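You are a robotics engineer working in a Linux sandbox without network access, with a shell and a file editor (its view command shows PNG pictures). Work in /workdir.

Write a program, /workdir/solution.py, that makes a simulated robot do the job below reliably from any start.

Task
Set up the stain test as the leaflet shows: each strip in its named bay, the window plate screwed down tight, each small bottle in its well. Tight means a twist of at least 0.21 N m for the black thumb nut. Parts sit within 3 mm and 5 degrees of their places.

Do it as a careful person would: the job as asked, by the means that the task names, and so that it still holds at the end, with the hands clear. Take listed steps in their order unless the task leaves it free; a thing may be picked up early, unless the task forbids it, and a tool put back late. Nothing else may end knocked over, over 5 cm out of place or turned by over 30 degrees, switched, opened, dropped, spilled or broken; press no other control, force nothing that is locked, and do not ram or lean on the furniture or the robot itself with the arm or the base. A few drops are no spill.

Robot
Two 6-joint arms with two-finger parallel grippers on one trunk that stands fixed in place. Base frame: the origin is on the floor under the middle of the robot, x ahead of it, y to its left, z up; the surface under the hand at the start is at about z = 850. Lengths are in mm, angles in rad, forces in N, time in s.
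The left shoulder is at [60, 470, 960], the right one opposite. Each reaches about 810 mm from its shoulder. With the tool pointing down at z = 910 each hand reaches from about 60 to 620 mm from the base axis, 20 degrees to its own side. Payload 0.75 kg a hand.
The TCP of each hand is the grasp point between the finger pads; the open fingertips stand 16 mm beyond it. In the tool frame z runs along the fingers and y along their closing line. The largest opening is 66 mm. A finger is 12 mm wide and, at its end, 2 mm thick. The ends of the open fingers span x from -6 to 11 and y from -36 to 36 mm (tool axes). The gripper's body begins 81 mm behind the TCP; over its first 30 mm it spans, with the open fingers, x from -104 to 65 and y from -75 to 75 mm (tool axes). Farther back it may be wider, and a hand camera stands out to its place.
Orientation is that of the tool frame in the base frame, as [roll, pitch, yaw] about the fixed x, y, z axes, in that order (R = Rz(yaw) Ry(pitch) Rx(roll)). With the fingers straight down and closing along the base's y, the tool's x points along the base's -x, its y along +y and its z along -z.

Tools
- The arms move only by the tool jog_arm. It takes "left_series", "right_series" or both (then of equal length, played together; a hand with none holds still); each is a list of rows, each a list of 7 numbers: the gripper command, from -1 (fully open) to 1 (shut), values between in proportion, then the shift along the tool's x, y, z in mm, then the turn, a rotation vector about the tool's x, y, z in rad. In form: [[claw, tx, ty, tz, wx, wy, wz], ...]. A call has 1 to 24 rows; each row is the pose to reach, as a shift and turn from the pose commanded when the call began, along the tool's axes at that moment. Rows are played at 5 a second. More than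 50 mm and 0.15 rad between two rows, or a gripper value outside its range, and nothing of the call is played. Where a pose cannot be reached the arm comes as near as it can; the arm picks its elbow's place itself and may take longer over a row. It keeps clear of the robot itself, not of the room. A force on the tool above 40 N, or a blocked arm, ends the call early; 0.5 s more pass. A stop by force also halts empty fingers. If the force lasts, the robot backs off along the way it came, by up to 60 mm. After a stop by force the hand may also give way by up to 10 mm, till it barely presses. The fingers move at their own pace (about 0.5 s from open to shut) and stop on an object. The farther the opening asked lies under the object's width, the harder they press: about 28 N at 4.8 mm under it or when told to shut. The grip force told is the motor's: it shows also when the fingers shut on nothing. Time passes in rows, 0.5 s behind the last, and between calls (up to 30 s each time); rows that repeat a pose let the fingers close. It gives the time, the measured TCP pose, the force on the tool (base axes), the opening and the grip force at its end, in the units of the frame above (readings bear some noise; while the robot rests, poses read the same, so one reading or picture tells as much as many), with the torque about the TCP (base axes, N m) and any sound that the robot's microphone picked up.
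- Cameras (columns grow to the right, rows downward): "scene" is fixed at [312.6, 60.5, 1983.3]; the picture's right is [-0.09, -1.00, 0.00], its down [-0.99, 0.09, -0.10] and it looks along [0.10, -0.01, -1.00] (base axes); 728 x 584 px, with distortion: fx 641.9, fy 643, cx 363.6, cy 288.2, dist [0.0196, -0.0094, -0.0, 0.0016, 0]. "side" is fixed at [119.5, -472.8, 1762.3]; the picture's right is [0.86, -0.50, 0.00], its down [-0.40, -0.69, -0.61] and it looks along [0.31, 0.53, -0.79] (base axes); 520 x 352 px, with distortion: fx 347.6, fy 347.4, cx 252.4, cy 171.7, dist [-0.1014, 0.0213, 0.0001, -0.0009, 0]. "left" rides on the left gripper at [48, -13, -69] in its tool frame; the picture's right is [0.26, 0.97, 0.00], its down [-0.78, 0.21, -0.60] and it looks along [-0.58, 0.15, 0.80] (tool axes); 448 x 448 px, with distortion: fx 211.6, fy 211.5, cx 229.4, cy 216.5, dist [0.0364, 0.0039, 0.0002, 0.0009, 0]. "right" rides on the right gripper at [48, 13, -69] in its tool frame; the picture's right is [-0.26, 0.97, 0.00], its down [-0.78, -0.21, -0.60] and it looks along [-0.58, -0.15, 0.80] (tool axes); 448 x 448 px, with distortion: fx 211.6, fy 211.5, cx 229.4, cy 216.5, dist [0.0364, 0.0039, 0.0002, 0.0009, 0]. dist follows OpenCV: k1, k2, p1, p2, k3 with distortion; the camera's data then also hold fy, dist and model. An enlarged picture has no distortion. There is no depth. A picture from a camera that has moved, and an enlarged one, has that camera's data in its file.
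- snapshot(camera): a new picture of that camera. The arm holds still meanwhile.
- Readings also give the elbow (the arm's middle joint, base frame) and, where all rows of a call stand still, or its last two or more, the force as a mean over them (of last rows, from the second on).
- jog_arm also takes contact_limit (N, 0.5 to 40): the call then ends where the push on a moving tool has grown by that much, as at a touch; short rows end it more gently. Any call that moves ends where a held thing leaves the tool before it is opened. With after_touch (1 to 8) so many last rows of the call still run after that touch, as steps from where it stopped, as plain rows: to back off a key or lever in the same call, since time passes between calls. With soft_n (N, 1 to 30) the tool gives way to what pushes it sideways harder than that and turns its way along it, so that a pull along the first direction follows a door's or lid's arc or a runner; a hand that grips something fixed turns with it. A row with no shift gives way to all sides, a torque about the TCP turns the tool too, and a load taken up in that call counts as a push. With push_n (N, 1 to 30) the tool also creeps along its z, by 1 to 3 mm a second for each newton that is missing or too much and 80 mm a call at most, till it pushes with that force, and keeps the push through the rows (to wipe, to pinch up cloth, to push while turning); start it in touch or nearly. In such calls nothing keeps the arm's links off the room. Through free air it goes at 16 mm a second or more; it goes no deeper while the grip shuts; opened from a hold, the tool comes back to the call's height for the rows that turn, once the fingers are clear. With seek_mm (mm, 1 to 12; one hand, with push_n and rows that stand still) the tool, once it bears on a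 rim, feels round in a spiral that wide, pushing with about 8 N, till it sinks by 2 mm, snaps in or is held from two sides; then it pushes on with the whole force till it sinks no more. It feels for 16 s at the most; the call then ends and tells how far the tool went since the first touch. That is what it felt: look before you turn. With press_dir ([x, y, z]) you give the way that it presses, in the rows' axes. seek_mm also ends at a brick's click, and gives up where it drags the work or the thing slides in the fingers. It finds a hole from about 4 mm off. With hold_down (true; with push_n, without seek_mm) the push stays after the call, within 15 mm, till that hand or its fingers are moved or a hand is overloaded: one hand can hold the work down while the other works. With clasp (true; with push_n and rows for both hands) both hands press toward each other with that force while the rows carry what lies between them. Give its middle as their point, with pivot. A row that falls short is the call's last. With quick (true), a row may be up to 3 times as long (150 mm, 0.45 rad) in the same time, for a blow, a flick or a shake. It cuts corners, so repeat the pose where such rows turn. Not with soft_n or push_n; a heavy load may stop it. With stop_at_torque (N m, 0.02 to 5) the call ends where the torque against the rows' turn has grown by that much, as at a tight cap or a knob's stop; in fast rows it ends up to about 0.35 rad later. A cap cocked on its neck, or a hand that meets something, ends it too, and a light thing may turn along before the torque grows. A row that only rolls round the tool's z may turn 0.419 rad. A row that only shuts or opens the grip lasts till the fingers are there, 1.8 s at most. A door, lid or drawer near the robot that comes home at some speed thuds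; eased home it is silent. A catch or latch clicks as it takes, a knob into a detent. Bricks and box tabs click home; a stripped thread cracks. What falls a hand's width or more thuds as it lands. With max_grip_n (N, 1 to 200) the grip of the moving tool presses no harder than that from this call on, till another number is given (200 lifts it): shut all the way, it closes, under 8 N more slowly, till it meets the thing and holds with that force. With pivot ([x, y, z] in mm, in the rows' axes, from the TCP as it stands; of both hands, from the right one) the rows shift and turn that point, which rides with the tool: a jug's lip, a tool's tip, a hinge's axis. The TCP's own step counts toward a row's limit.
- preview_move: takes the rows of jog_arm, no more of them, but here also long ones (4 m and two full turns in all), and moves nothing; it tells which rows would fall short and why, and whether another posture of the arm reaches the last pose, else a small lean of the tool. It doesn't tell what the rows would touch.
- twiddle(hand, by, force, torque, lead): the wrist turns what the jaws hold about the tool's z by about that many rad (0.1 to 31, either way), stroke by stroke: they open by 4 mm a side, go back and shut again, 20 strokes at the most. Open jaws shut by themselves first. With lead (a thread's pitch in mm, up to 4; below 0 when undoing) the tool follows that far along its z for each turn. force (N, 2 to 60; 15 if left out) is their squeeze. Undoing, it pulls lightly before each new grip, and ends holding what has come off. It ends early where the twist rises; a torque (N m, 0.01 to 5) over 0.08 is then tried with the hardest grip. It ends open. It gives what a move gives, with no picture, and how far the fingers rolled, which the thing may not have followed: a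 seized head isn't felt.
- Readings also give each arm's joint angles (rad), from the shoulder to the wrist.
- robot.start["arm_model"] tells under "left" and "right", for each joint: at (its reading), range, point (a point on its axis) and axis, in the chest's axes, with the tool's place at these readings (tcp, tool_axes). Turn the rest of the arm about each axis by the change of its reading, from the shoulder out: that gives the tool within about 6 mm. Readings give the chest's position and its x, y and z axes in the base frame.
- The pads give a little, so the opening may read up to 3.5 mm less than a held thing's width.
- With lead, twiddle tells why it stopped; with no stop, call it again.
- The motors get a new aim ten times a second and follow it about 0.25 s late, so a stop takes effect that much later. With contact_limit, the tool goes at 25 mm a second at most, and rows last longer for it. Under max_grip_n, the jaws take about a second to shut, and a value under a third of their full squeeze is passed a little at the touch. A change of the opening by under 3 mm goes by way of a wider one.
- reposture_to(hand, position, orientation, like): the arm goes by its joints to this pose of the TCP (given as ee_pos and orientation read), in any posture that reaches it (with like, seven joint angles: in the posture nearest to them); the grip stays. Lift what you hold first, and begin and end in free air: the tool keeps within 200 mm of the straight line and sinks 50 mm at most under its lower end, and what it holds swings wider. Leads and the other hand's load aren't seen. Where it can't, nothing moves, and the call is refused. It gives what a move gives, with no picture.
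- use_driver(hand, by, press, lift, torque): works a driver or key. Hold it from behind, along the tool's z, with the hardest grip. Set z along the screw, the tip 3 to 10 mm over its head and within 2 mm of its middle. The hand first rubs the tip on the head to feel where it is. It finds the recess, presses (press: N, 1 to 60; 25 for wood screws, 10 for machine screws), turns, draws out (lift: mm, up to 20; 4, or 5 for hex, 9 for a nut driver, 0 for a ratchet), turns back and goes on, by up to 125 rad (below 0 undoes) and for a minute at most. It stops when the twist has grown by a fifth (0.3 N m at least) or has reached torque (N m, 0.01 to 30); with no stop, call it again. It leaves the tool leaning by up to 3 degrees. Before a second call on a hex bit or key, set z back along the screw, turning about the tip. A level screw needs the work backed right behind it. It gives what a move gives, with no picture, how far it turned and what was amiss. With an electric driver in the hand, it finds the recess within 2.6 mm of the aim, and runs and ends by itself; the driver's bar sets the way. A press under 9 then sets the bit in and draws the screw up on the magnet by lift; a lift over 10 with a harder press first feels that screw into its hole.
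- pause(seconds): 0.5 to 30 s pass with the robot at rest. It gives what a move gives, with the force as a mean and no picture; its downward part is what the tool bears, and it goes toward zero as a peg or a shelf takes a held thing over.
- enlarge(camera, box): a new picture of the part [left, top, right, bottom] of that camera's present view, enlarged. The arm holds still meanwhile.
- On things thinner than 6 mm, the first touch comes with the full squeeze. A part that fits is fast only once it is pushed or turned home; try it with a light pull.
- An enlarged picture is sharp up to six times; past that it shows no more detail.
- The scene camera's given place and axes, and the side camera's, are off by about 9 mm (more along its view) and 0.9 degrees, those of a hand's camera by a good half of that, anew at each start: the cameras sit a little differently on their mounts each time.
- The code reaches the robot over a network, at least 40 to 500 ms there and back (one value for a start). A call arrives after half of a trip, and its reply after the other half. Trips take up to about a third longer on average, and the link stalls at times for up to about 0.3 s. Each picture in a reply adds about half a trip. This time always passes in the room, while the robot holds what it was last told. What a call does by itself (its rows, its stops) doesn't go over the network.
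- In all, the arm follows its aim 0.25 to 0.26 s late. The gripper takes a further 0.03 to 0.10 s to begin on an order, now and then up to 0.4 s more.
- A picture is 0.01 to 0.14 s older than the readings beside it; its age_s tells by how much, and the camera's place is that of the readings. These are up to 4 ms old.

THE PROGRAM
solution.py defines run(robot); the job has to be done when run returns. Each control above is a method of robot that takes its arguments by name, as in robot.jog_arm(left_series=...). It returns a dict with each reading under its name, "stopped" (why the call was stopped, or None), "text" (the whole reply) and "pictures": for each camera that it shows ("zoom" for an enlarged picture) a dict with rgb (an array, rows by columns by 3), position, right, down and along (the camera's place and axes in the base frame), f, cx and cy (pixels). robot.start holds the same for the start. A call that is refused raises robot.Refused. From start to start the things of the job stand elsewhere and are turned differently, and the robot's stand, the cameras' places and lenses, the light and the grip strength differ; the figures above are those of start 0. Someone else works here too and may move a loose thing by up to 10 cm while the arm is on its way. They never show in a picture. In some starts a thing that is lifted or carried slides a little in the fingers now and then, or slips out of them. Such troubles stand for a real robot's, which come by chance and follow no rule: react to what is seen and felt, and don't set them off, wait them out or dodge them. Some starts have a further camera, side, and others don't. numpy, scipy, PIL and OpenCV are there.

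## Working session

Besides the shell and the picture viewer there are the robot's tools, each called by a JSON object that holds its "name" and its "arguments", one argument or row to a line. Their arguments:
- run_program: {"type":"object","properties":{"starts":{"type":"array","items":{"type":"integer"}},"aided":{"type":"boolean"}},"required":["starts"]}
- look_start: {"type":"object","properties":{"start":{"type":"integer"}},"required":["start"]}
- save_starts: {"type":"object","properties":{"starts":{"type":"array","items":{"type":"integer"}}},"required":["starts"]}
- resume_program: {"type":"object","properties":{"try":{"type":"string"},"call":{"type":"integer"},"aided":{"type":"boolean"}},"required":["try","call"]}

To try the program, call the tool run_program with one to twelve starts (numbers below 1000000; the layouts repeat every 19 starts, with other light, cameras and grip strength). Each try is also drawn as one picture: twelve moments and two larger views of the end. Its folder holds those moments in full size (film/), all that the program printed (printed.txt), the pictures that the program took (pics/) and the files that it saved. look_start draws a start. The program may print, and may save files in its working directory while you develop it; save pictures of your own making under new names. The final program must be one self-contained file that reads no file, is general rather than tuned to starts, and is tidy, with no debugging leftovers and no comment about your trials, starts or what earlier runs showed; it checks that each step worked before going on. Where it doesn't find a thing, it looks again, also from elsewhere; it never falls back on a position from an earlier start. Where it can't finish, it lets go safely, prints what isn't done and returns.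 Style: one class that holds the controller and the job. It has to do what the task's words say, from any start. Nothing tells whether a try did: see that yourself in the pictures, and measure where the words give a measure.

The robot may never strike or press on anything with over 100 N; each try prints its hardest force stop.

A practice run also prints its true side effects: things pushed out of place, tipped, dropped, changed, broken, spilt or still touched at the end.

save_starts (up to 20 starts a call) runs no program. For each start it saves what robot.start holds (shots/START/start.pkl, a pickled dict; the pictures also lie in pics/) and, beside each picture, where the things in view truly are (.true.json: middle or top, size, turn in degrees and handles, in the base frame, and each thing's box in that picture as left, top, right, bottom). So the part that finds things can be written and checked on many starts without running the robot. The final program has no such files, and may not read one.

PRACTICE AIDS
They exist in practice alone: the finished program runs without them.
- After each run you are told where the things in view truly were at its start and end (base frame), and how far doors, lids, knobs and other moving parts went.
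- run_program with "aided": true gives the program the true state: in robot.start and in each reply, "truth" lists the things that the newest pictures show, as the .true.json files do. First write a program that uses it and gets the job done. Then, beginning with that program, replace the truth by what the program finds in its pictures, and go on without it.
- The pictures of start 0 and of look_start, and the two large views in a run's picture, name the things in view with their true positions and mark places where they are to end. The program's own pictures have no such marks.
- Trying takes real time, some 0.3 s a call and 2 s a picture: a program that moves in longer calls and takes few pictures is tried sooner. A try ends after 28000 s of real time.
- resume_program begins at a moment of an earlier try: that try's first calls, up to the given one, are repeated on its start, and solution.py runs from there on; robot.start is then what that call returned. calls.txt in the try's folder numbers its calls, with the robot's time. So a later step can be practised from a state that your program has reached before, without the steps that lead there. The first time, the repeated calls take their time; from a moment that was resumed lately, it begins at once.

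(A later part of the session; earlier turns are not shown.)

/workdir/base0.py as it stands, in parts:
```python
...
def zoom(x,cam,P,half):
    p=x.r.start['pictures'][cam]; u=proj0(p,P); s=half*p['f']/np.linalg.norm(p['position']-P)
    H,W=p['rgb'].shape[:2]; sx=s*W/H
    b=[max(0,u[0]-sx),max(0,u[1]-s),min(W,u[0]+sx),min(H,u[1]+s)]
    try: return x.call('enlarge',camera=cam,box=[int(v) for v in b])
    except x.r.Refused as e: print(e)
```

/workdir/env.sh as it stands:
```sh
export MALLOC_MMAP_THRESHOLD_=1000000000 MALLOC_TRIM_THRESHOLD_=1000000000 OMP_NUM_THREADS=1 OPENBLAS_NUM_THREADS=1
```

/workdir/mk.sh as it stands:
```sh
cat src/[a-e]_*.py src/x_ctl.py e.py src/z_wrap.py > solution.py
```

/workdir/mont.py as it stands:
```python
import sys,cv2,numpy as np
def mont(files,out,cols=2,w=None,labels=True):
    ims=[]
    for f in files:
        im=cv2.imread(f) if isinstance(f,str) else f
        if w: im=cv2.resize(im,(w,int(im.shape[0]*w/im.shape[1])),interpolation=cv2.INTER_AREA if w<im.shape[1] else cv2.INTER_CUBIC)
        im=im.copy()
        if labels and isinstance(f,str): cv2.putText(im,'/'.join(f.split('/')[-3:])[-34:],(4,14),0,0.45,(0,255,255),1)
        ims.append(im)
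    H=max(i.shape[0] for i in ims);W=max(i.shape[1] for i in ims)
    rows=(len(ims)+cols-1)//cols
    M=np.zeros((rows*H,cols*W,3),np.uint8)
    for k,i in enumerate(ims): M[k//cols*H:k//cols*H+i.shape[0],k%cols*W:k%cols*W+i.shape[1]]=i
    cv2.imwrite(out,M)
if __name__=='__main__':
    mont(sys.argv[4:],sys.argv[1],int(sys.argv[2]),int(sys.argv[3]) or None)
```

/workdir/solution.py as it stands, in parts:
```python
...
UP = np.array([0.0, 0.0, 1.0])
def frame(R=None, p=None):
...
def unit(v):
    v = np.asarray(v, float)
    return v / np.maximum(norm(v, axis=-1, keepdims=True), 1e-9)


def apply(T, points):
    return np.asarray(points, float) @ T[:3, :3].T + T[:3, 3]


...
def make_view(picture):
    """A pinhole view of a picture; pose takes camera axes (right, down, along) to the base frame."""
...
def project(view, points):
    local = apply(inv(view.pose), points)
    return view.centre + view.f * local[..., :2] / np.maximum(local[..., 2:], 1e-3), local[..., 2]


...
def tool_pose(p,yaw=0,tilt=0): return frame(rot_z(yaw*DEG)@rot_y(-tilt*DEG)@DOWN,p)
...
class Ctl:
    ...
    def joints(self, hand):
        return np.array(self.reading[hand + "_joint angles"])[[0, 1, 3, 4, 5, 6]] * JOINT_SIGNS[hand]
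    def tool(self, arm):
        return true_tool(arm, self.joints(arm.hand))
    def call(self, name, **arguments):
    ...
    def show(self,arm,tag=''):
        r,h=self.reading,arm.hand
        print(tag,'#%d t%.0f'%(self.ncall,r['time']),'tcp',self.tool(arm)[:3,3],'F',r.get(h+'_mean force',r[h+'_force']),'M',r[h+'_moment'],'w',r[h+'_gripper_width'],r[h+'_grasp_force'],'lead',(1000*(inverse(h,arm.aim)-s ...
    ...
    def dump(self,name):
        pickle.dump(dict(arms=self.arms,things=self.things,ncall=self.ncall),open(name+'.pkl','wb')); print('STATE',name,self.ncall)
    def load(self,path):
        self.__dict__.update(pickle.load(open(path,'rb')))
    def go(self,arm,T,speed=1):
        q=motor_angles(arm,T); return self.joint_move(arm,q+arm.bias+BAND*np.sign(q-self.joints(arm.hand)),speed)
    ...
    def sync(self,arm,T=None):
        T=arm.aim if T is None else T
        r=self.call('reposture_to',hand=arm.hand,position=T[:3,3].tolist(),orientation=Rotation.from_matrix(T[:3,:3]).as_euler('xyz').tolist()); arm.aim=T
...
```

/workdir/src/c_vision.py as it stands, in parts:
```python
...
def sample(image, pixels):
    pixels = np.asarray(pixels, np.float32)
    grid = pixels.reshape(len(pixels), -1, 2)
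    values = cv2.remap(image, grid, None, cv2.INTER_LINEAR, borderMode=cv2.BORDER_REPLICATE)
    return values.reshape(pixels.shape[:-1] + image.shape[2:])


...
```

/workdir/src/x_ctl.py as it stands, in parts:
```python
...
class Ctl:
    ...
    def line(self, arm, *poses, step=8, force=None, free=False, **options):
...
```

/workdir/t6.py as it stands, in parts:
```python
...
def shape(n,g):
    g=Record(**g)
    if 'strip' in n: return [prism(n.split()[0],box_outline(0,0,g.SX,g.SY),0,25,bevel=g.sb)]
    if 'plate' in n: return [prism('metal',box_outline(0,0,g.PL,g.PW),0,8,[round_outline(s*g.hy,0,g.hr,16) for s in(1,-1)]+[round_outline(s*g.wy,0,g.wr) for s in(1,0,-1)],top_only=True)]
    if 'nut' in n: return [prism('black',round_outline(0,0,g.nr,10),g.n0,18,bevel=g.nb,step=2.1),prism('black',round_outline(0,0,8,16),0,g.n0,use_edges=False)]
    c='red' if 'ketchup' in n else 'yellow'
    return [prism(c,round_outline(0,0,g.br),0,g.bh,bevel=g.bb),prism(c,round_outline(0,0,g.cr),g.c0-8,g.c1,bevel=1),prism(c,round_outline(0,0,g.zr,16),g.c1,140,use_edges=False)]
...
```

```bash
cd /workdir; cat src/x_ctl.py; cat e.py; cat src/z_wrap.py
```

```text
import pickle,time
np.set_printoptions(precision=2,suppress=True,linewidth=200)
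def tool_pose(p,yaw=0,tilt=0): return frame(rot_z(yaw*DEG)@rot_y(-tilt*DEG)@DOWN,p)
def fmt(t): return np.r_[t[:3],t[3:]/DEG]
BAND=np.array([2.5,19,5,1.5,1.5,1])/1000; SLACK=np.array([.8,2.5,3,1.5,1.5,2])/1000; EASE=np.array([10,6,8,15,15,20])/1000
STIFFNESS=np.array([80,100,220,12,35,10])*1000.
class Ctl:
    def __init__(self, robot):
        self.robot, self.reading = robot, robot.start
        self.arms = {}
        for hand in HANDS:
            q = self.joints(hand)
            self.arms[hand] = Record(hand=hand, errors=np.zeros(28), cov=np.diag(ERROR_SPREAD ** 2), seen_at=q,
                                     mount=camera_mount(hand), aim=forward(hand, q), grip=-1.0, load=None,
                                     bias=np.array([0, -22, -4, 0, 0, 0]) / 1000)
        self.things = {}; self.ncall=0; self.log=[]
    def joints(self, hand):
        return np.array(self.reading[hand + "_joint angles"])[[0, 1, 3, 4, 5, 6]] * JOINT_SIGNS[hand]
    def tool(self, arm):
        return true_tool(arm, self.joints(arm.hand))
    def call(self, name, **arguments):
        reply = getattr(self.robot, name)(**arguments); self.ncall+=1
        if "left_ee_pos" in reply:
            self.reading = reply
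        if 'truth' in reply: self.truth=reply['truth']
        if reply['stopped']: print('  STOP',reply['stopped'])
        x=[l for l in reply['text'].split('\n') if not l.startswith(('left_','right_','chest','time','taken')) and 'joints allow' not in l]
        if x: print('   | #%d'%self.ncall,' | '.join(x)[:300])
        return reply
    def send(self, arm, aims, hold=1, **options):
        rows, last = [], arm.aim
        for aim in aims:
            step = gap(last, aim)
            n = int(max(norm(step[:3]) / 48, norm(step[3:]) / 0.14)) + 1
            rows += [blend(last, aim, (i + 1) / n) for i in range(n)]
            last = aim
        rows += [last] * hold
        while rows:
            count = 24 if len(rows) <= 24 else 18
            part, rows = rows[:count], rows[count:]
            local = [inv(arm.aim) @ aim for aim in part]
            series = [[float(arm.grip), *map(float, T[:3, 3]), *map(float, rot_log(T[:3, :3]))] for T in local]
            reply = self.call("jog_arm", **{arm.hand + "_series": series}, **options)
            arm.aim = part[-1]
            if reply["stopped"]:
                arm.aim=forward(arm.hand,self.joints(arm.hand))
                break
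        return reply
    def joint_move(self, arm, q, speed=1.0):
        q0 = inverse(arm.hand, arm.aim)
        n = int(np.abs((q - q0) * [700, 650, 500, 330, 330, 300]).max() / 40 / speed) + 1
        s=np.linspace(0,1,n+1)[1:]; 
        return self.send(arm, forward(arm.hand, q0 + np.outer(s, q - q0)), hold=2)
    def line(self, arm, *poses, step=8, force=None, free=False, **options):
        q = self.joints(arm.hand); last = q
        lead, aims, start = inverse(arm.hand, arm.aim) - q, [], self.tool(arm)
        if force is not None: lead = arm.bias + BAND * [0, 1, 0, 0, 0, 0]
        for T in poses:
            d = gap(start, T); n = int(max(norm(d[:3]), 200 * norm(d[3:])) / step) + 1
            for i in range(n):
                goal = motor_angles(arm, blend(start, T, (i + 1) / n))
                moved = np.abs(goal - last) > SLACK
                lead = np.where(moved, arm.bias + BAND * np.sign(goal - last), lead)
                last = np.where(moved, goal, last)
                extra = 0
                if force is not None:
                    lead[1] = arm.bias[1] + BAND[1]; last = goal
                    extra = jacobian(arm.hand, goal)[:3].T @ force / STIFFNESS
                aims.append(forward(arm.hand, last + lead + extra))
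            start = T
        reply = self.send(arm, aims, **options)
        if free: self.learn(arm, lead, last - q)
        return reply
    def learn(self, arm, lead, wanted, gain=0.7):
        actual = inverse(arm.hand, arm.aim) - self.joints(arm.hand)
        at_edge = np.abs(lead - arm.bias) > 0.95 * BAND
        arm.bias += gain * np.where(at_edge & (np.abs(wanted) > 0), actual - lead, 0)
        arm.bias = np.clip(arm.bias, actual - 1.3 * BAND - .002, actual + 1.3 * BAND + .002)
    def trim(self, arm, T, tol=(0.5, 2.0, 1.0, 0.25), tries=5, verbose=False):
        scale = np.array([tol[0], tol[0], tol[1], tol[2] * DEG, tol[2] * DEG, tol[3] * DEG])
        for i in range(tries + 1):
            q, miss = self.joints(arm.hand), gap(self.tool(arm), T)
            if verbose: print('   trim', fmt(miss), 'lead', (1000 * (inverse(arm.hand, arm.aim) - q)).round(), (arm.bias*1000).round())
            if (np.abs(miss) < scale).all() or i == tries: break
            J = jacobian(arm.hand, q) / scale[:, None]
            change = np.linalg.solve(J.T @ J + np.diag(1 / EASE ** 2), J.T @ (miss / scale))
            moved = np.abs(change) > SLACK
            aim = inverse(arm.hand, arm.aim); lead = arm.bias + BAND * np.sign(change)
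            self.send(arm, [forward(arm.hand, np.where(moved, q + change + lead, aim))], hold=1)
            self.learn(arm, lead, change * moved)
        return miss,i
    def settle(self,arm,T,mm=1,deg=.5,tries=3,verbose=False,step=8):
        self.line(arm,T,step=step,free=True)
        return self.trim(arm,T,(mm,max(mm,1.5),max(deg,1),deg),tries,verbose)
    def raised(self,arm,T,h):
        q=motor_angles(arm,T); q[1]+=h/jacobian(arm.hand,q)[2,1]; return true_tool(arm,q)
    def grip(self,arm,opening,rows=4,**o):
        arm.grip=float(np.clip(1-2*opening/OPENING,-1,1)); return self.send(arm,[],hold=rows,**o)
    def width(self,arm): return self.reading[arm.hand+'_gripper_width']
    def view(self,arm,box=None):
        if box is None: v=make_view(self.call('snapshot',camera=arm.hand)['pictures'][arm.hand])
        else: v=make_view(self.call('enlarge',camera=arm.hand,box=box)['pictures']['zoom'])
        q=self.joints(arm.hand)
        off=norm(v.pose[:3,3]-(forward(arm.hand,q)@camera_mount(arm.hand))[:3,3])
        if off>2: print('  moving',off); self.call('pause',seconds=.6); return self.view(arm,box)
        keep=np.exp(-np.abs((q-arm.seen_at)*[500,500,400,200,200,100]).sum()/600); arm.seen_at=q
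        k=np.ones(28);k[LOCAL]=keep
        arm.errors*=k; arm.cov*=np.outer(k,k); arm.cov[LOCAL,LOCAL]+=np.diag(ERROR_SPREAD[LOCAL]**2)*(1.05-keep**2)
        v.pose=self.tool(arm)@arm.mount
        return v
    def fingers(self,arm):
        return finger_shape(self.width(arm)),self.tool(arm)
    def bodies(self,*skip):
        out=[(t.shape,t.pose) for t in self.things.values() if not any(t is s for s in skip) and not any(a.load is t for a in self.arms.values())]
        out.append(([hull('paper',[[x,y,z] for x,z in((100,0),(300,265),(300,0)) for y in(-290,290)]),prism('paper',box_outline(400,0,200,3000),0,1000,use_edges=False)],self.things['plank'].pose))
        for a in self.arms.values():
            out.append(self.fingers(a))
            if a.load is not None and not any(a.load is s for s in skip): out.append((a.load.shape,self.tool(a)@a.in_hand))
        return out
    def fit_mount(self,arm,view):
        view.pose=arm.mount
        r=fit([view],[(finger_shape(self.width(arm)),np.eye(4))],[],arm.mount[:3,3],spread(4.5,.35))
        arm.mount=inv(r.D)@arm.mount; print('mount',arm.hand,fmt(r.twist),'%.2f'%r.share)
    def observe(self,arm,view,thing,cov=None):
        cov=thing.cov if cov is None else cov
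        q,T=self.joints(arm.hand),self.tool(arm); centre=thing.pose[:3,3]
        view.pose=T@arm.mount
        J=move_twist(T[:3,3],centre)@error_effects(arm,q); S=cov+J@arm.cov@J.T
        r=fit([view],[(thing.shape,thing.pose)],self.bodies(thing),centre,S)
        if r.share>.5:
            K=inv(S); gain=arm.cov@J.T@K
            seen=inv(r.D@thing.pose)@T
            arm.errors-=gain@r.twist; arm.cov-=gain@(S-r.cov)@gain.T
            thing.pose=motion(cov@K@r.twist,centre)@thing.pose
            arm.errors[LOCAL]+=gap(self.tool(arm),thing.pose@seen)
            view.pose=self.tool(arm)@arm.mount
        print('  see',thing.name,fmt(r.twist),'share %.2f n %d'%(r.share,r.count),'sd',fmt(np.sqrt(np.diag(r.cov))))
        return r
    def observe_load(self,arm,view,cov=None):
        T=self.tool(arm); view.pose=T@arm.mount; t=arm.load
        r=fit([view],[(t.shape,T@arm.in_hand)],self.bodies(t),T[:3,3],turned(spread([1,.15,1],[.15,2,.15]) if cov is None else cov,T[:3,:3]))
        if r.share>.4: arm.in_hand=inv(T)@r.D@T@arm.in_hand
        print('  load',fmt(np.kron(np.eye(2),T[:3,:3].T)@r.twist),'share %.2f n %d'%(r.share,r.count),'sd',fmt(np.sqrt(np.diag(r.cov))))
        return r
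    def snap(self,view,name,*things,k=1.3):
        B=[(t.shape,t.pose if not any(a.load is t for a in self.arms.values()) else [self.tool(a)@a.in_hand for a in self.arms.values() if a.load is t][0]) for t in things]
        im=cv2.resize(view.rgb[...,::-1],None,fx=k,fy=k,interpolation=cv2.INTER_CUBIC)
        s=outline_samples(view,B,self.bodies(*things))
        if len(s.points):
            o,m,_,_=find_edges(view,s,np.eye(4),4)
            for p,oo,mm in zip(project(view,s.points)[0],o,m):
                cv2.circle(im,tuple(int(v) for v in np.round(((p+.5)*k-.5)*16)),14,(0,255,0) if abs(oo)<1.3 and mm>2 else (0,0,255),-1,cv2.LINE_AA,4)
        cv2.imwrite(f'd{self.ncall:03d}_{name}.png',im)
    def from_truth(self,truth):
        n=0
        for t in truth:
            w=t['name'].split(); P=flat(*t['centre'][:2],t['foot_top_z'][0],t['yaw']*DEG+np.pi/2); cov=spread([1,1,.3],[.1,.1,1])
            if 'strip' in w: k,sh=w[0],strip_shape(w[0])
            elif 'plank' in w: k,sh,cov='plank',plank_shape(),np.zeros((6,6))
            elif 'rest' in w: k,sh='rest',rest_shape()
            elif 'plate' in w: k,sh='plate',plate_shape()
            elif 'nut' in w: k,sh='nut%d'%n,nut_shape();n+=1;P=P@flat(0,0,0,-np.pi/2)
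            elif 'bottle' in w: k='red' if 'ketchup' in w else 'yellow';sh=bottle_shape(k)
            else: continue
            self.things[k]=Record(name=k,shape=sh,pose=P,cov=cov)
    def true(self,word): return [(t['centre'],t['yaw'],t['tilt'],t['foot_top_z']) for t in self.truth if word in t['name']]
    def show(self,arm,tag=''):
        r,h=self.reading,arm.hand
        print(tag,'#%d t%.0f'%(self.ncall,r['time']),'tcp',self.tool(arm)[:3,3],'F',r.get(h+'_mean force',r[h+'_force']),'M',r[h+'_moment'],'w',r[h+'_gripper_width'],r[h+'_grasp_force'],'lead',(1000*(inverse(h,arm.aim)-self.joints(h))).round())
    def extra(self,r):
        print('   |',' | '.join(l for l in r['text'].split('\n') if not l.startswith(('left_','right_','chest','time')) and 'joints allow' not in l))
    def dump(self,name):
        pickle.dump(dict(arms=self.arms,things=self.things,ncall=self.ncall),open(name+'.pkl','wb')); print('STATE',name,self.ncall)
    def load(self,path):
        self.__dict__.update(pickle.load(open(path,'rb')))
    def go(self,arm,T,speed=1):
        q=motor_angles(arm,T); return self.joint_move(arm,q+arm.bias+BAND*np.sign(q-self.joints(arm.hand)),speed)
    def begin(self,hands=HANDS):
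        self.from_truth(self.robot.start['truth']);P=self.things['plank']
        for h in HANDS:
            a=self.arms[h]; self.fit_mount(a,make_view(self.robot.start['pictures'][h]))
            self.go(a,tool_pose([250,SIDE[h]*260,1100],-SIDE[h]*45))
        for h in hands:
            a=self.arms[h];s=SIDE[h]
            for p,yaw,tilt in(([-90,s*150,1060],-s*20,10),([-30,s*120,980],-s*50,20),([0,s*110,970],s*0,10)):
                self.go(a,tool_pose(P.pose[:3,3]*[1,1,0]+p,yaw,tilt)); v=self.view(a); self.observe(a,v,P)
            self.go(a,tool_pose([250,SIDE[h]*260,1100],-SIDE[h]*45))
    def sync(self,arm,T=None):
        T=arm.aim if T is None else T
        r=self.call('reposture_to',hand=arm.hand,position=T[:3,3].tolist(),orientation=Rotation.from_matrix(T[:3,:3]).as_euler('xyz').tolist()); arm.aim=T
    def pick(self,a,t,G,**o):
        self.go(a,shifted(t.pose@G,[0,0,100])); self.settle(a,shifted(t.pose@G,[0,0,45]),3,1,step=25,tries=2)
        v=self.view(a); self.observe(a,v,t); self.snap(v,'hover',t)
        self.settle(a,t.pose@G,mm=1.5,deg=.6,tries=2); v=self.view(a); self.observe(a,v,t)
        self.grip(a,0,**o); a.load=t; H=inv(self.tool(a))@t.pose; N=inv(G); d=gap(N,H); a.in_hand=motion(d*[1,0,1,0,1,0],N[:3,3])@N; print('grip off',fmt(d))
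        self.line(a,shifted(self.tool(a),[0,0,100]),step=20); self.show(a,'lifted')
        v=self.view(a); self.observe_load(a,v); self.snap(v,'held',t)

    def drop(self,a,h=50,opening=66):
        t=a.load; self.grip(a,opening); t.pose=self.tool(a)@a.in_hand; a.load=None
        self.line(a,shifted(self.tool(a),[0,0,h]),step=15)
    def over(self,a,local,h=25):
        P=self.things['plank']
        self.go(a,shifted(P.pose@local@inv(a.in_hand),[0,0,h+50]))
        self.settle(a,shifted(P.pose@local@inv(a.in_hand),[0,0,h]),2,.5,tries=1)
        v=self.view(a); self.observe(a,v,P,spread([.5,.5,.01],[.01,.01,.2])); self.observe_load(a,v); self.snap(v,'over',a.load,P)
        return P.pose@local
    def seat(self,a,name):
        G=self.over(a,flat(0,BAYS[name],41)); H=inv(a.in_hand)
        tip=motion(np.r_[0,0,0,-4*DEG,2*DEG,0],np.array([50,25,0.]))
        T=self.raised(a,G@flat(-2.5,-2.5,1)@tip@H,10); self.line(a,T,free=True); self.trim(a,T,(1,2,1,.4))
        self.line(a,G@flat(-2.5,-2.5,1)@tip@H,force=[0,0,-2],step=3)
        self.line(a,G@flat(4,4,1)@tip@H,G@flat(4,4,0)@H,G@flat(1,1,0)@H,force=[0,0,-2.5],step=1.5)
        self.line(a,G@H,force=[0,0,-5],step=1.5,hold=3)
        print(name,'miss',fmt(gap(G,self.tool(a)@a.in_hand)),self.true(name)); self.drop(a); print(self.true(name))
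def run(robot):
    c=Ctl(robot); c.load('/workdir/on.pkl'); a=c.arms['right']; P=c.things['plank']; t=a.load
    S=P.pose@flat(0,-STUD_Y,81,45*DEG); Hh=tool_pose([0,0,5],0,10)@flat(-4.8,0,-16)
    nut=lambda: [t for t in c.true('nut') if t[0][2]>900][0]
    def st(tag):
        q=c.joints('right');print(tag,'yaw %.1f'%(yaw_of(inv(S)@c.tool(a)@inv(Hh))/DEG),(inv(S)@c.tool(a)@inv(Hh))[:3,3].round(1),nut(),c.reading.get('right_mean force',c.reading['right_force']),c.reading['right_moment'],c.width(a),(1000*(inverse('right',a.aim)-q)).round())
    at=lambda yaw,z=0: S@flat(0,0,z,yaw*DEG)@Hh
    print([motor_angles(a,at(y)) for y in(36,0,-36)])
    c.line(a,at(0),force=[0,0,-1]); c.grip(a,42); c.view(a); st('open')
    for k in range(40):
        z=nut()[3][0]-931
        c.line(a,*[at(y,z) for y in (-18,0,18,36)][2*(k==0):],step=27,free=True,hold=0); c.trim(a,at(36,z),(1.5,2,2,2),tries=2)
        c.grip(a,0,rows=3); y0=nut()[1]
        if k<3: st('shut')
        r=c.line(a,*[at(y,z) for y in (18,0,-18,-36)],step=20,force=[0,0,-1.5],hold=2,stop_at_torque=.25); st('turn%d %d'%(k,wrap(nut()[1]-y0,360)))
        if r['stopped']: break
        c.grip(a,42,rows=2)
    c.dump('snug'); c.view(a)
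    y=yaw_of(inv(S)@c.tool(a)@inv(Hh))/DEG
    c.grip(a,42,rows=2); k=round((36-y)/36); c.settle(a,at(y+36*k,z),1.5,2,step=25); c.grip(a,0); y=y+36*k; st('regrip')
    for d in np.arange(2,72,2):
        r=c.line(a,at(y-d,z),force=[0,0,-1],hold=2); st('fine %d'%d)
        if r['stopped']: break

_run=run
def run(robot):
    import contextlib,traceback
    with open('log.txt','w',buffering=1) as f, contextlib.redirect_stdout(f):
        try: return _run(robot)
        except Exception: err=traceback.format_exc(); print(err)
    print('\n'.join(err.split('\n')[-7:]))
```

View /workdir/start0/pics/000_scene.png

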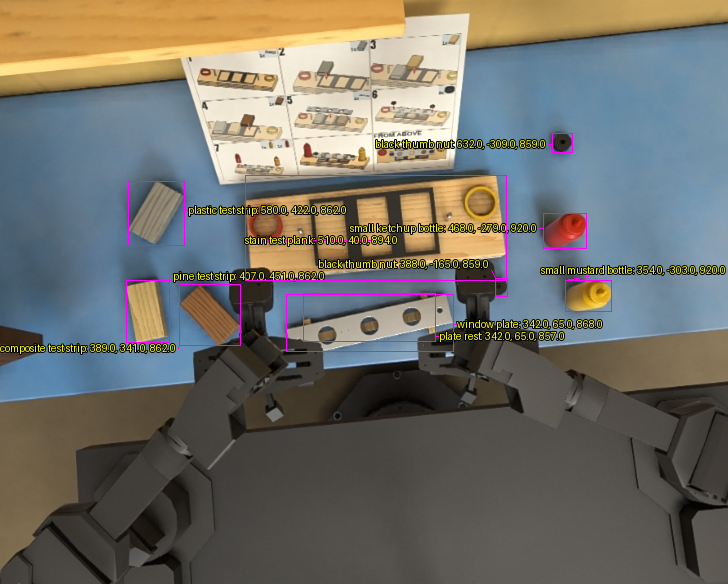

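```bash
cd /workdir; ls runs; ls runs/014*; cut -c1-200 runs/014*/log.txt | grep -v '^   |' | tail -50; cat runs/014*/printed.txt | tail -30
```

```text
002_start9
003_start8
004_start0
004_start17
004_start8
004_start9
005_start0
005_start17
005_start9
006_start12
006_start8
007_start3
007_start8
008_start12
008_start8
009_start0
009_start12
009_start8
010_start0
010_start8
011_start12
012_start12
013_start12
014_start12
calls.txt
film
film.png
log.txt
pics
printed.txt
snug.pkl
solution.py
turn27 -72 yaw -35.9 [-0.4 -0.7 -6.8] ([460.0, -86.0, 933.0], 82.0, 0, [924.0, 942.0]) [-13.1, -14.87, 0.04] [0.52, -0.18, 0.06] 29.5 [  5.  -9.   4.  -2. -12.   3.]
turn28 -72 yaw -35.4 [ 0.2 -0.7 -8. ] ([460.0, -86.0, 933.0], 10.0, 0, [924.0, 942.0]) [-11.19, -12.2, 0.14] [-0.04, -0.19, 0.08] 29.8 [ 5. -6. -3. -3. -1. 11.]
turn29 -72 yaw -35.6 [ 0.4 -0.6 -7.7] ([460.0, -86.0, 933.0], -62.0, 0, [924.0, 942.0]) [-11.3, -13.08, 0.05] [0.34, -0.16, 0.12] 29.9 [ 4. -3. -8.  2.  6.  6.]
turn30 -72 yaw -35.9 [-0.1 -0.2 -7.5] ([460.0, -86.0, 933.0], -134.0, 0, [924.0, 942.0]) [-10.68, -12.39, 0.76] [0.02, 0.23, 0.04] 29.8 [ 3. -6. -0.  0. -5.  3.]
turn31 -71 yaw -35.6 [ 0.1 -0.2 -7.5] ([460.0, -86.0, 932.0], 154.0, 0, [923.0, 941.0]) [-11.89, -14.17, 0.06] [0.47, -0.08, 0.06] 29.8 [ 4. -3. -5.  0.  0.  6.]
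turn32 -72 yaw -35.6 [ 0.  -0.7 -8.7] ([460.0, -86.0, 932.0], 82.0, 0, [923.0, 941.0]) [-5.8, -7.46, 2.85] [0.07, 0.06, 0.07] 29.6 [ 6. -8.  3. -1. -6.  8.]
turn33 -72 yaw -35.7 [ 0.7 -0.6 -8.4] ([460.0, -86.0, 932.0], 10.0, 0, [923.0, 941.0]) [-11.74, -12.7, -0.32] [0.5, -0.25, 0.12] 29.6 [ 6. -5. -1. -3.  2.  6.]
turn34 -72 yaw -35.5 [-0.1 -1.1 -8.4] ([460.0, -86.0, 932.0], -62.0, 0, [923.0, 941.0]) [-11.38, -12.87, 0.03] [0.36, -0.14, 0.1] 29.7 [  5.   2. -11.   0.   5.   9.]
turn35 -72 yaw -35.7 [-0.2 -0.7 -8.6] ([460.0, -86.0, 931.0], -134.0, 0, [922.0, 940.0]) [-13.3, -14.42, -0.09] [0.58, -0.16, 0.08] 29.8 [  7.  -6.   4.  -2. -10.   8.]
turn36 -72 yaw -36.0 [  0.1  -1.1 -10.6] ([460.0, -86.0, 931.0], 154.0, 0, [922.0, 940.0]) [-11.85, -13.85, -0.07] [0.62, -0.18, 0.08] 29.8 [ 6. -7. -1. -0. -5.  5.]
turn37 -72 yaw -35.8 [ 0.9 -1.3 -8.9] ([460.0, -86.0, 931.0], 81.0, 0, [922.0, 940.0]) [-10.53, -12.82, 0.08] [0.49, -0.19, 0.1] 29.5 [ 7. -5.  3. -1. -2.  6.]
turn38 -72 yaw -35.6 [ -0.   -1.1 -10.6] ([460.0, -86.0, 931.0], 9.0, 0, [922.0, 940.0]) [-10.87, -12.22, 0.4] [0.31, 0.01, 0.13] 29.7 [ 6. -2. -7. -1.  4. 10.]
turn39 -72 yaw -36.2 [ -0.6   0.1 -10.3] ([460.0, -86.0, 930.0], -63.0, 0, [921.0, 939.0]) [-10.9, -13.16, 0.36] [0.44, 0.01, 0.11] 29.8 [ 5. -4. -5. -1. -4. -2.]
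STATE snug 273
regrip yaw 36.1 [ -0.    0.3 -10.3] ([460.0, -86.0, 930.0], -63.0, 0, [921.0, 939.0]) [-13.66, -11.88, -0.43] [0.23, -0.11, -0.01] 29.6 [ -2. -10. -12.   4.   3.  -0.]
fine 2 yaw 34.2 [ 0.3 -0.1 -9.2] ([460.0, -86.0, 930.0], -65.0, 0, [921.0, 939.0]) [0.83, -0.23, 9.01] [-0.03, 0.16, 0.09] 29.6 [ 3. -7.  5. -2. -6.  5.]
fine 4 yaw 32.4 [ 0.2  0.5 -9.3] ([460.0, -86.0, 930.0], -67.0, 0, [921.0, 939.0]) [0.64, -0.68, 8.37] [0.09, 0.03, 0.03] 29.6 [  3. -10.  12.  -4. -12.   6.]
fine 6 yaw 30.3 [ 0.3  0.2 -9.4] ([460.0, -86.0, 930.0], -69.0, 0, [921.0, 939.0]) [2.61, 1.49, 10.74] [0.0, 0.13, 0.1] 29.6 [  3. -14.  17.  -2. -18.   4.]
fine 8 yaw 28.0 [ 0.5  0.4 -9.5] ([460.0, -86.0, 930.0], -71.0, 0, [921.0, 939.0]) [5.52, 4.25, 13.15] [0.28, -0.02, 0.04] 29.6 [ 2. -8.  6. -2. -5.  1.]
fine 10 yaw 26.3 [ 0.3 -0.2 -9.6] ([460.0, -86.0, 930.0], -73.0, 0, [921.0, 939.0]) [-2.54, -3.6, 6.12] [0.18, 0.06, 0.03] 29.6 [  3. -11.  11.  -2. -11.   5.]
fine 12 yaw 24.4 [ 0.2 -0.  -9.7] ([460.0, -86.0, 930.0], -75.0, 0, [921.0, 939.0]) [-1.91, -2.15, 7.1] [0.17, 0.13, 0.08] 29.6 [  3. -13.  16.  -2. -16.   7.]
fine 14 yaw 22.4 [ 0.1  0.2 -9.8] ([460.0, -86.0, 930.0], -77.0, 0, [921.0, 939.0]) [0.74, -0.2, 9.04] [0.01, 0.17, 0.05] 29.6 [  3. -16.  20.  -3. -21.   7.]
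fine 16 yaw 20.5 [ 0.3  0.5 -9.8] ([460.0, -86.0, 930.0], -79.0, 0, [921.0, 939.0]) [9.2, 7.83, 13.58] [-0.4, 0.1, 0.05] 29.6 [  3. -13.  16.  -4. -16.   9.]
fine 18 yaw 17.9 [ 0.2 -0.5 -9.7] ([460.0, -86.0, 930.0], -81.0, 0, [921.0, 939.0]) [11.59, 9.03, 13.82] [-0.19, 0.47, 0.07] 29.6 [  4. -11.  12.  -2. -13.  -0.]
fine 20 yaw 16.2 [ 0.1 -0.5 -9.8] ([460.0, -86.0, 930.0], -83.0, 0, [921.0, 939.0]) [7.51, 6.02, 12.74] [-0.06, 0.32, 0.04] 29.6 [  4. -12.  14.  -2. -15.   5.]
fine 22 yaw 14.1 [ 0.5  0.4 -9.9] ([460.0, -86.0, 930.0], -85.0, 0, [921.0, 939.0]) [8.14, 6.22, 13.16] [0.02, 0.29, 0.03] 29.6 [  2. -14.  17.  -1. -16.   1.]
fine 24 yaw 12.1 [ 0.4  0.  -9.7] ([460.0, -86.0, 930.0], -87.0, 0, [921.0, 939.0]) [5.59, 3.82, 11.65] [0.04, 0.19, 0.08] 29.6 [  3. -14.  17.  -2. -16.   3.]
fine 26 yaw 10.2 [  0.3  -0.2 -10.4] ([460.0, -86.0, 930.0], -89.0, 0, [921.0, 939.0]) [4.76, 3.55, 10.06] [0.07, 0.18, 0.07] 29.6 [  3. -15.  17.  -2. -17.   6.]
fine 28 yaw 8.4 [ 0.1 -0.7 -9.4] ([460.0, -86.0, 930.0], -90.0, 0, [921.0, 939.0]) [9.09, 7.98, 13.43] [-0.38, 0.2, 0.07] 29.6 [  6. -12.  15.  -5. -16.  12.]
fine 30 yaw 5.8 [ 0.5 -0.7 -9.4] ([460.0, -86.0, 930.0], -93.0, 0, [921.0, 939.0]) [3.59, 1.74, 9.61] [0.12, 0.36, 0.06] 29.6 [  5. -13.  17.  -2. -16.  -0.]
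fine 32 yaw 4.1 [ 0.5 -0.6 -9.2] ([460.0, -86.0, 930.0], -95.0, 0, [921.0, 939.0]) [8.09, 5.99, 12.23] [0.1, 0.32, 0.04] 29.6 [  5. -11.  13.  -4. -13.   5.]
fine 34 yaw 2.0 [  0.  -0. -10.] ([460.0, -86.0, 930.0], -97.0, 0, [921.0, 939.0]) [5.77, 3.66, 9.87] [0.08, 0.35, 0.06] 29.6 [  3. -12.  12.  -1. -14.   1.]
fine 36 yaw -0.2 [ 0.4 -0.8 -9.9] ([460.0, -86.0, 930.0], -99.0, 0, [921.0, 939.0]) [5.65, 3.27, 9.84] [0.1, 0.27, 0.03] 29.6 [  4. -12.  13.  -0. -13.  -0.]
fine 38 yaw -2.1 [ 0.6 -1.1 -9.7] ([460.0, -86.0, 930.0], -101.0, 0, [921.0, 939.0]) [4.71, 2.98, 10.18] [0.28, 0.24, 0.06] 29.6 [  5. -10.  10.   0.  -9.   2.]
fine 40 yaw -4.3 [  0.4  -0.1 -10.3] ([460.0, -86.0, 930.0], -103.0, 0, [921.0, 939.0]) [4.57, 2.41, 9.56] [0.22, 0.33, 0.07] 29.6 [  3. -10.   8.   1.  -8.  -4.]
fine 42 yaw -6.1 [ 0.5 -0.5 -9.2] ([460.0, -86.0, 930.0], -105.0, 0, [921.0, 939.0]) [3.65, 1.76, 8.79] [0.16, 0.37, 0.06] 29.6 [ 4. -8.  8. -1. -8.  1.]
fine 44 yaw -7.9 [ 0.  -0.7 -9.9] ([460.0, -86.0, 930.0], -107.0, 0, [921.0, 939.0]) [3.75, 1.4, 9.78] [0.29, 0.22, 0.05] 29.6 [ 4. -8.  5. -0. -7.  4.]
fine 46 yaw -10.0 [ 0.  -0.9 -9.8] ([460.0, -86.0, 930.0], -109.0, 0, [921.0, 939.0]) [2.98, 1.59, 8.31] [0.15, 0.32, -0.02] 29.6 [ 4. -7.  4.  0. -6.  3.]
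fine 48 yaw -12.2 [ 0.1 -0.5 -9.8] ([460.0, -86.0, 930.0], -111.0, 0, [921.0, 939.0]) [0.96, -0.83, 5.61] [0.09, 0.43, 0.0] 29.6 [ 4. -6.  3.  1. -4. -1.]
fine 50 yaw -13.8 [ 0.9 -0.4 -9. ] ([460.0, -86.0, 930.0], -113.0, 0, [921.0, 939.0]) [-9.83, -10.69, -0.13] [0.44, -0.33, 0.08] 29.6 [ 4. -7.  7. -1. -5.  7.]
fine 52 yaw -16.2 [ 0.4 -1.  -9.6] ([460.0, -86.0, 930.0], -115.0, 0, [921.0, 939.0]) [1.49, 0.03, 7.78] [0.31, 0.1, 0.04] 29.6 [ 4. -6.  3.  2. -3. -0.]
fine 54 yaw -17.8 [ 0.3 -0.8 -9.9] ([460.0, -86.0, 930.0], -117.0, 0, [921.0, 939.0]) [-9.73, -10.84, 0.03] [0.29, -0.3, 0.08] 29.6 [ 4. -7.  4.  1. -2.  7.]
fine 56 yaw -19.9 [ 0.5 -1.4 -9.7] ([460.0, -86.0, 930.0], -119.0, 0, [921.0, 939.0]) [-10.16, -11.34, 0.04] [0.43, -0.36, 0.08] 29.6 [ 5. -7.  5.  1. -2.  5.]
fine 58 yaw -21.9 [  0.2  -0.5 -10.5] ([460.0, -86.0, 930.0], -121.0, 0, [921.0, 939.0]) [-9.96, -11.62, 0.15] [0.41, -0.38, 0.06] 29.6 [ 3. -9.  5.  2. -4.  3.]
fine 60 yaw -23.8 [  0.2  -1.  -10.4] ([460.0, -86.0, 930.0], -123.0, 0, [921.0, 939.0]) [-2.72, -4.61, 5.24] [0.47, -0.33, 0.06] 29.6 [ 5. -9.  5. -1. -5.  8.]
fine 62 yaw -25.8 [ 0.4 -1.2 -9.8] ([460.0, -86.0, 930.0], -124.0, 0, [921.0, 939.0]) [5.47, 3.78, 10.6] [-0.37, 0.38, 0.01] 29.6 [ 5. -4. -1.  0.  1.  8.]
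fine 64 yaw -28.0 [  0.4  -1.4 -10.1] ([460.0, -86.0, 930.0], -127.0, 0, [921.0, 939.0]) [0.19, -2.03, 6.34] [-0.18, 0.46, 0.0] 29.6 [ 6. -9.  2. -2. -3.  6.]
fine 66 yaw -29.8 [  0.5  -0.7 -10. ] ([460.0, -86.0, 930.0], -129.0, 0, [921.0, 939.0]) [-1.73, -4.16, 5.09] [0.2, 0.14, 0.06] 29.6 [ 4. -7.  3.  1. -2.  6.]
fine 68 yaw -31.7 [  0.2  -0.3 -10. ] ([460.0, -86.0, 930.0], -131.0, 0, [921.0, 939.0]) [-1.4, -3.16, 3.94] [-0.05, 0.12, 0.07] 29.6 [ 4. -4. -7. -1.  5.  7.]
fine 70 yaw -33.9 [  0.5  -0.7 -10.3] ([460.0, -86.0, 930.0], -133.0, 0, [921.0, 939.0]) [-11.93, -14.02, -0.05] [0.28, -0.26, 0.09] 29.6 [  5.  -5. -11.  -1.   5.   5.]
```

```bash
cd /workdir; wc -l runs/014*/calls.txt; sed -n '268,276p' runs/014*/calls.txt | cut -c1-150; tail -2 runs/014*/calls.txt | cut -c1-150; ls runs/014*/film runs/014*/pics
```

```text
312 runs/014_start12/calls.txt
268 645.3 s jog_arm
269 646.6 s jog_arm
270 649.8 s jog_arm
271 651.4 s jog_arm
272 656.1 s jog_arm
273 657.5 s jog_arm
274 657.7 s snapshot
275 659.0 s jog_arm
276 662.2 s jog_arm
311 711.0 s jog_arm
312 712.3 s jog_arm
runs/014_start12/film:
00_197s.png
01_221s.png
02_249s.png
03_283s.png
04_320s.png
05_358s.png
06_426s.png
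07_473s.png
08_530s.png
09_590s.png
10_656s.png
11_712s.png

runs/014_start12/pics:
137_right.json
137_right.png
140_right.json
140_right.png
323_right.json
323_right.png
```

View /workdir/runs/014_start12/film.png

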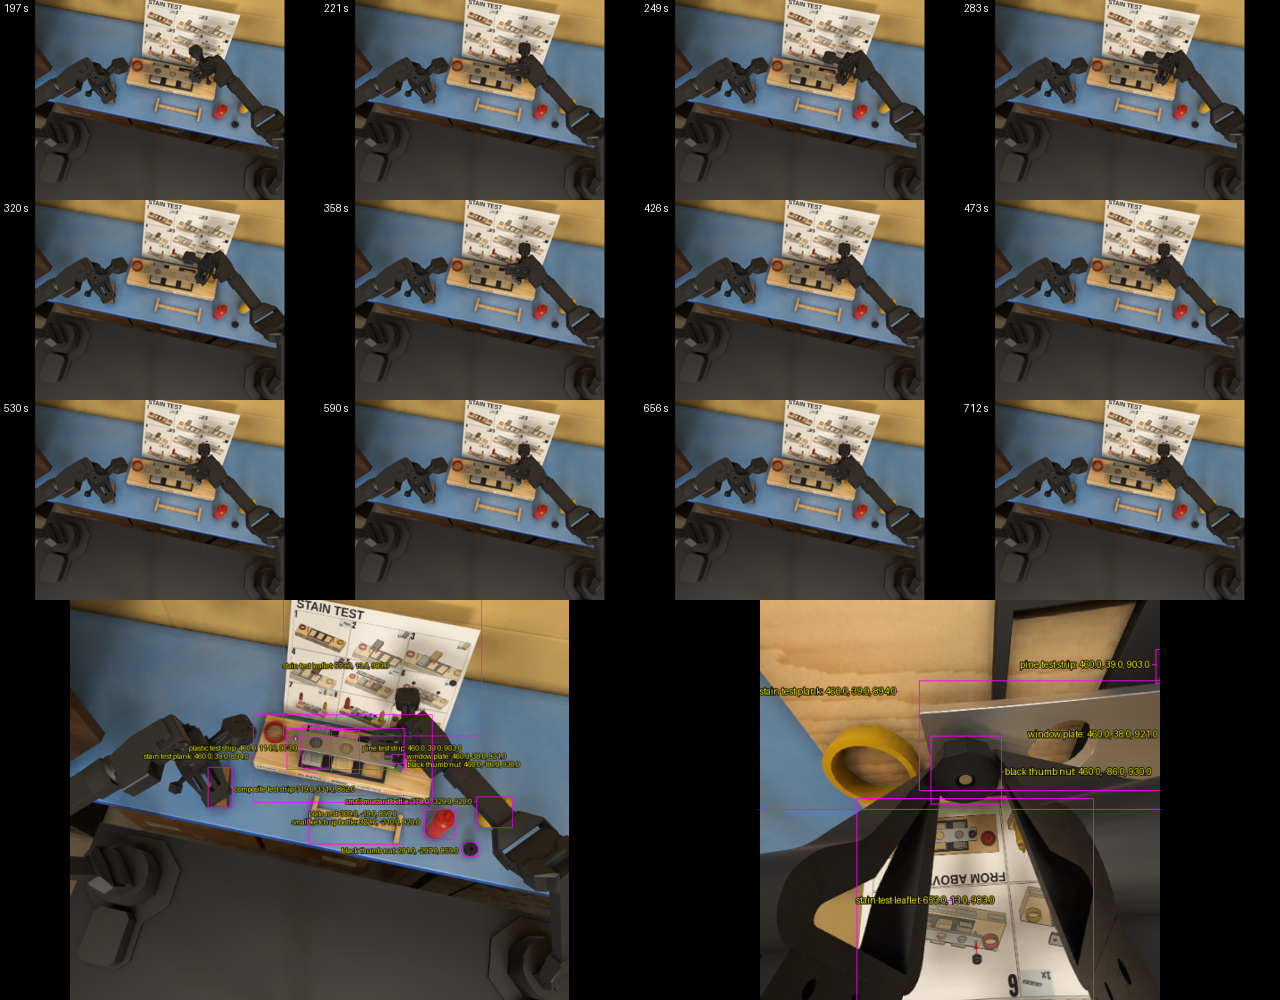

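```bash
cd /workdir
grep -n "park\|reposture" runs/004_start9/solution.py | head; cat dev.py; python - <<'E'
import json,glob
from PIL import Image
for f in sorted(glob.glob('runs/004_start9/pics/*zoom.png'))[:4]: print(f,Image.open(f).size)
for s in range(19):
    import pickle
    st=pickle.load(open(f'shots/{s}/start.pkl','rb')); print(s,st['left_ee_pos'],st['right_ee_pos'],[round(x,1) for x in st['left_orientation']+st['right_orientation']],list(st['pictures']))
E
cat > e.py <<'E'
def run(robot):
    c=Ctl(robot); a=c.arms['right']; b=c.arms['left']
    c.sync(a); c.sync(b)
    c.go(b,tool_pose([100,250,1100],-80))
    out=[]
    z=unit([.55,.83,0])
    for name,R in (('side',np.c_[np.cross(UP,z),UP,z]),('top',np.c_[-UP,np.cross(z,-UP),z])):
        c.go(a,frame(R,[370,50,1200])); c.call('pause',seconds=1)
        v=make_view(robot.start['pictures']['scene']); p=project(v,apply(c.tool(a),[0,0,-130]))[0]
        z_=c.call('enlarge',camera='scene',box=[int(p[0]-150),int(p[1]-150),int(p[0]+150),int(p[1]+150)])
        out.append((make_view(z_['pictures']['zoom']),c.tool(a),c.joints('right')))
    c.go(a,tool_pose([250,-260,1100],45));c.go(a,tool_pose([100,-250,1100],80)); c.call('snapshot',camera='scene')
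    for x in (a,b): c.show(x); print(c.joints(x.hand))
    pickle.dump(out,open('hand.pkl','wb'))
E
sh mk.sh
```

```text
import json,glob,pickle,os,time
import numpy as np
np.set_printoptions(precision=2,suppress=True,linewidth=200)
for _f in sorted(glob.glob('/workdir/src/[a-e]_*.py')): exec(compile(open(_f).read(),_f,'exec'))
from mont import mont
def loadpic(f):
    p=json.load(open(f[:-4]+'.json')); p['rgb']=cv2.imread(f)[...,::-1].copy(); return p
def loadview(f): return make_view(loadpic(f))
def draw(view,bodies,others=(),k=2,im=None):
    if im is None: im=cv2.resize(view.rgb[...,::-1],None,fx=k,fy=k,interpolation=cv2.INTER_CUBIC)
    s=outline_samples(view,bodies,others)
    if len(s.points):
        o,m,_,_=find_edges(view,s,np.eye(4),4)
        for p,oo,mm in zip(project(view,s.points)[0],o,m):
            cv2.circle(im,tuple(int(v) for v in np.round(((p+.5)*k-.5)*16)),16,(0,255,0) if abs(oo)<1.3 and mm>2 else (0,0,255),-1,cv2.LINE_AA,4)
    return im
runs/004_start9/pics/005_zoom.png (728, 581)
runs/004_start9/pics/006_zoom.png (728, 581)
runs/004_start9/pics/007_zoom.png (728, 581)
runs/004_start9/pics/008_zoom.png (728, 581)
0 [292.8, 199.8, 1137.3] [281.8, -67.4, 1077.3] [3.1, -0.0, 3.1, -3.1, -0.0, -3.1] ['scene', 'right', 'left', 'side']
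1 [272.7, 98.8, 1077.4] [265.3, -117.3, 1078.2] [3.1, -0.0, 3.1, -3.1, -0.0, -3.1] ['scene', 'right', 'left', 'side']
2 [270.8, 102.7, 1120.9] [296.6, -194.2, 1140.4] [3.1, -0.0, 3.1, -3.1, -0.0, -3.1] ['scene', 'right', 'left', 'side']
3 [260.9, 127.0, 1078.2] [263.7, -120.9, 1077.8] [3.1, -0.0, 3.1, -3.1, -0.0, -3.1] ['scene', 'right', 'left', 'side']
4 [271.2, 103.0, 1107.3] [309.7, -172.7, 1078.3] [3.1, -0.0, -3.1, -3.1, -0.0, 3.1] ['scene', 'right', 'left', 'side']
5 [285.7, 49.2, 1076.5] [292.3, -200.5, 1118.1] [3.1, -0.0, 3.1, -3.1, -0.0, -3.1] ['scene', 'right', 'left', 'side']
6 [284.5, 56.2, 1076.6] [354.5, -222.7, 1078.2] [3.1, -0.0, 3.1, -3.1, -0.0, -3.1] ['scene', 'right', 'left', 'side']
7 [306.4, 177.5, 1077.9] [286.9, -41.3, 1076.1] [3.1, -0.0, 3.1, -3.1, -0.0, 3.1] ['scene', 'right', 'left', 'side']
8 [262.4, 124.0, 1077.6] [273.5, -95.3, 1076.8] [3.1, -0.0, 3.1, -3.1, -0.0, -3.1] ['scene', 'right', 'left', 'side']
9 [287.5, 42.3, 1077.1] [264.7, -771.7, 1066.1] [3.1, -0.0, -3.1, 3.1, -0.0, -3.1] ['scene', 'right', 'left', 'side']
10 [274.0, 94.0, 1077.3] [353.7, -222.6, 1078.4] [3.1, -0.0, 3.1, -3.1, -0.0, -3.1] ['scene', 'right', 'left', 'side']
11 [276.2, 87.4, 1077.3] [262.2, -122.8, 1129.0] [3.1, -0.0, 3.1, -3.1, -0.0, -3.1] ['scene', 'right', 'left', 'side']
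12 [305.0, 180.8, 1078.5] [282.1, -68.6, 1077.0] [3.1, -0.0, -3.1, -3.1, -0.0, -3.1] ['scene', 'right', 'left', 'side']
13 [311.2, 170.2, 1078.2] [313.0, -165.4, 1077.9] [3.1, -0.0, 3.1, -3.1, -0.0, -3.1] ['scene', 'right', 'left', 'side']
14 [266.9, 114.0, 1078.0] [263.4, -121.3, 1104.8] [3.1, -0.0, -3.1, -3.1, -0.0, -3.1] ['scene', 'right', 'left', 'side']
15 [310.4, 171.5, 1078.2] [281.9, -68.4, 1076.2] [3.1, -0.0, 3.1, -3.1, -0.0, -3.1] ['scene', 'right', 'left', 'side']
16 [268.0, 111.8, 1077.8] [267.7, -111.2, 1078.0] [3.1, -0.0, -3.1, -3.1, -0.0, -3.1] ['scene', 'right', 'left', 'side']
17 [273.4, 96.9, 1077.7] [269.2, -109.4, 1078.1] [3.1, -0.0, 3.1, -3.1, -0.0, -3.1] ['scene', 'right', 'left', 'side']
18 [314.0, 164.5, 1078.2] [281.9, -67.0, 1077.2] [3.1, -0.0, -3.1, -3.1, -0.0, -3.1] ['scene', 'right', 'left', 'side']
```

{"name": "run_program", "arguments": {
  "starts": [0]
}}

```text
start 0: the program ran to its end; ended at 42 s after 16 calls; force stops 0; side effects: none; picture: runs/015_start0/film.png
truly, at the start (base frame, mm): plastic test strip middle [580.0, 422.0, 862.0], turned -124.0 degrees; pine test strip middle [407.0, 451.0, 862.0], turned -84.0 degrees; composite test strip middle [389.0, 341.0, 862.0], turned 129.0 degrees; window plate middle [342.0, 65.0, 868.0], turned -83.0 degrees; small ketchup bottle middle [468.0, -279.0, 920.0], turned -46.0 degrees; small mustard bottle middle [354.0, -303.0, 920.0], turned -33.0 degrees; black thumb nut middle [388.0, -165.0, 859.0], turned 173.0 degrees; black thumb nut middle [632.0, -309.0, 859.0], turned -60.0 degrees; plate rest middle [342.0, 65.0, 857.0], turned -83.0 degrees; stain test plank middle [510.0, 40.0, 894.0], turned -90.0 degrees
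truly, at the end (base frame, mm): plastic test strip middle [580.0, 422.0, 862.0], turned -124.0 degrees; pine test strip middle [407.0, 451.0, 862.0], turned -84.0 degrees; composite test strip middle [389.0, 341.0, 862.0], turned 129.0 degrees; window plate middle [342.0, 65.0, 868.0], turned -83.0 degrees; small ketchup bottle middle [468.0, -279.0, 920.0], turned -46.0 degrees; small mustard bottle middle [354.0, -303.0, 920.0], turned -33.0 degrees; black thumb nut middle [388.0, -165.0, 859.0], turned 173.0 degrees; black thumb nut middle [632.0, -309.0, 859.0], turned -60.0 degrees; plate rest middle [342.0, 65.0, 857.0], turned -83.0 degrees
```

```bash
cd /workdir; . ./env.sh; tail -5 runs/015*/log.txt | cut -c1-200; cat > t9.py <<'E'
from dev import *
out=pickle.load(open('runs/015_start0/hand.pkl','rb'))
ims=[]
for (v,T,q),ax in zip(out,(0,1)):
    g=np.mgrid[-140:140:.6,-330:50:.6].transpose(1,2,0)
    P=np.zeros(g.shape[:2]+(3,)); P[...,ax]=g[...,0]; P[...,2]=g[...,1]
    im=sample(v.rgb,project(v,apply(T,P))[0]); im=(255*(im/255.)**.55).astype(np.uint8)[...,::-1].copy()
    for k in range(-300,50,50): cv2.line(im,(int((k+330)/.6),0),(int((k+330)/.6),999),(0,0,255)); cv2.putText(im,str(k),(int((k+330)/.6),12),0,.4,(0,0,255))
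    for k in range(-100,140,50): cv2.line(im,(0,int((k+140)/.6)),(999,int((k+140)/.6)),(0,0,255)); cv2.putText(im,str(k),(0,int((k+140)/.6)),0,.4,(0,0,255))
    ims.append(im)
cv2.imwrite('v/a.png',np.hstack(ims))
E
rm -f v/a.png; python t9.py
```

```text
   | #12 1.94 times; it has an f, cx and cy of its own
 #16 t42 tcp [  99.25 -251.6  1104.88] F [2.42, 9.58, 5.76] M [0.28, -0.05, 0.02] w 66.1 0.0 lead [  0. -26.   7.  -0.  -1.   1.]
[ 1.39 -0.45  1.86  0.    1.72 -0.01]
 #16 t42 tcp [  98.22  254.85 1105.26] F [0.19, -2.18, 0.31] M [0.02, 0.0, 0.0] w 66.2 0.1 lead [  2. -12.  -2.  -0.  -4.   4.]
[-1.4  -0.47  1.87 -0.    1.72  0.  ]
```

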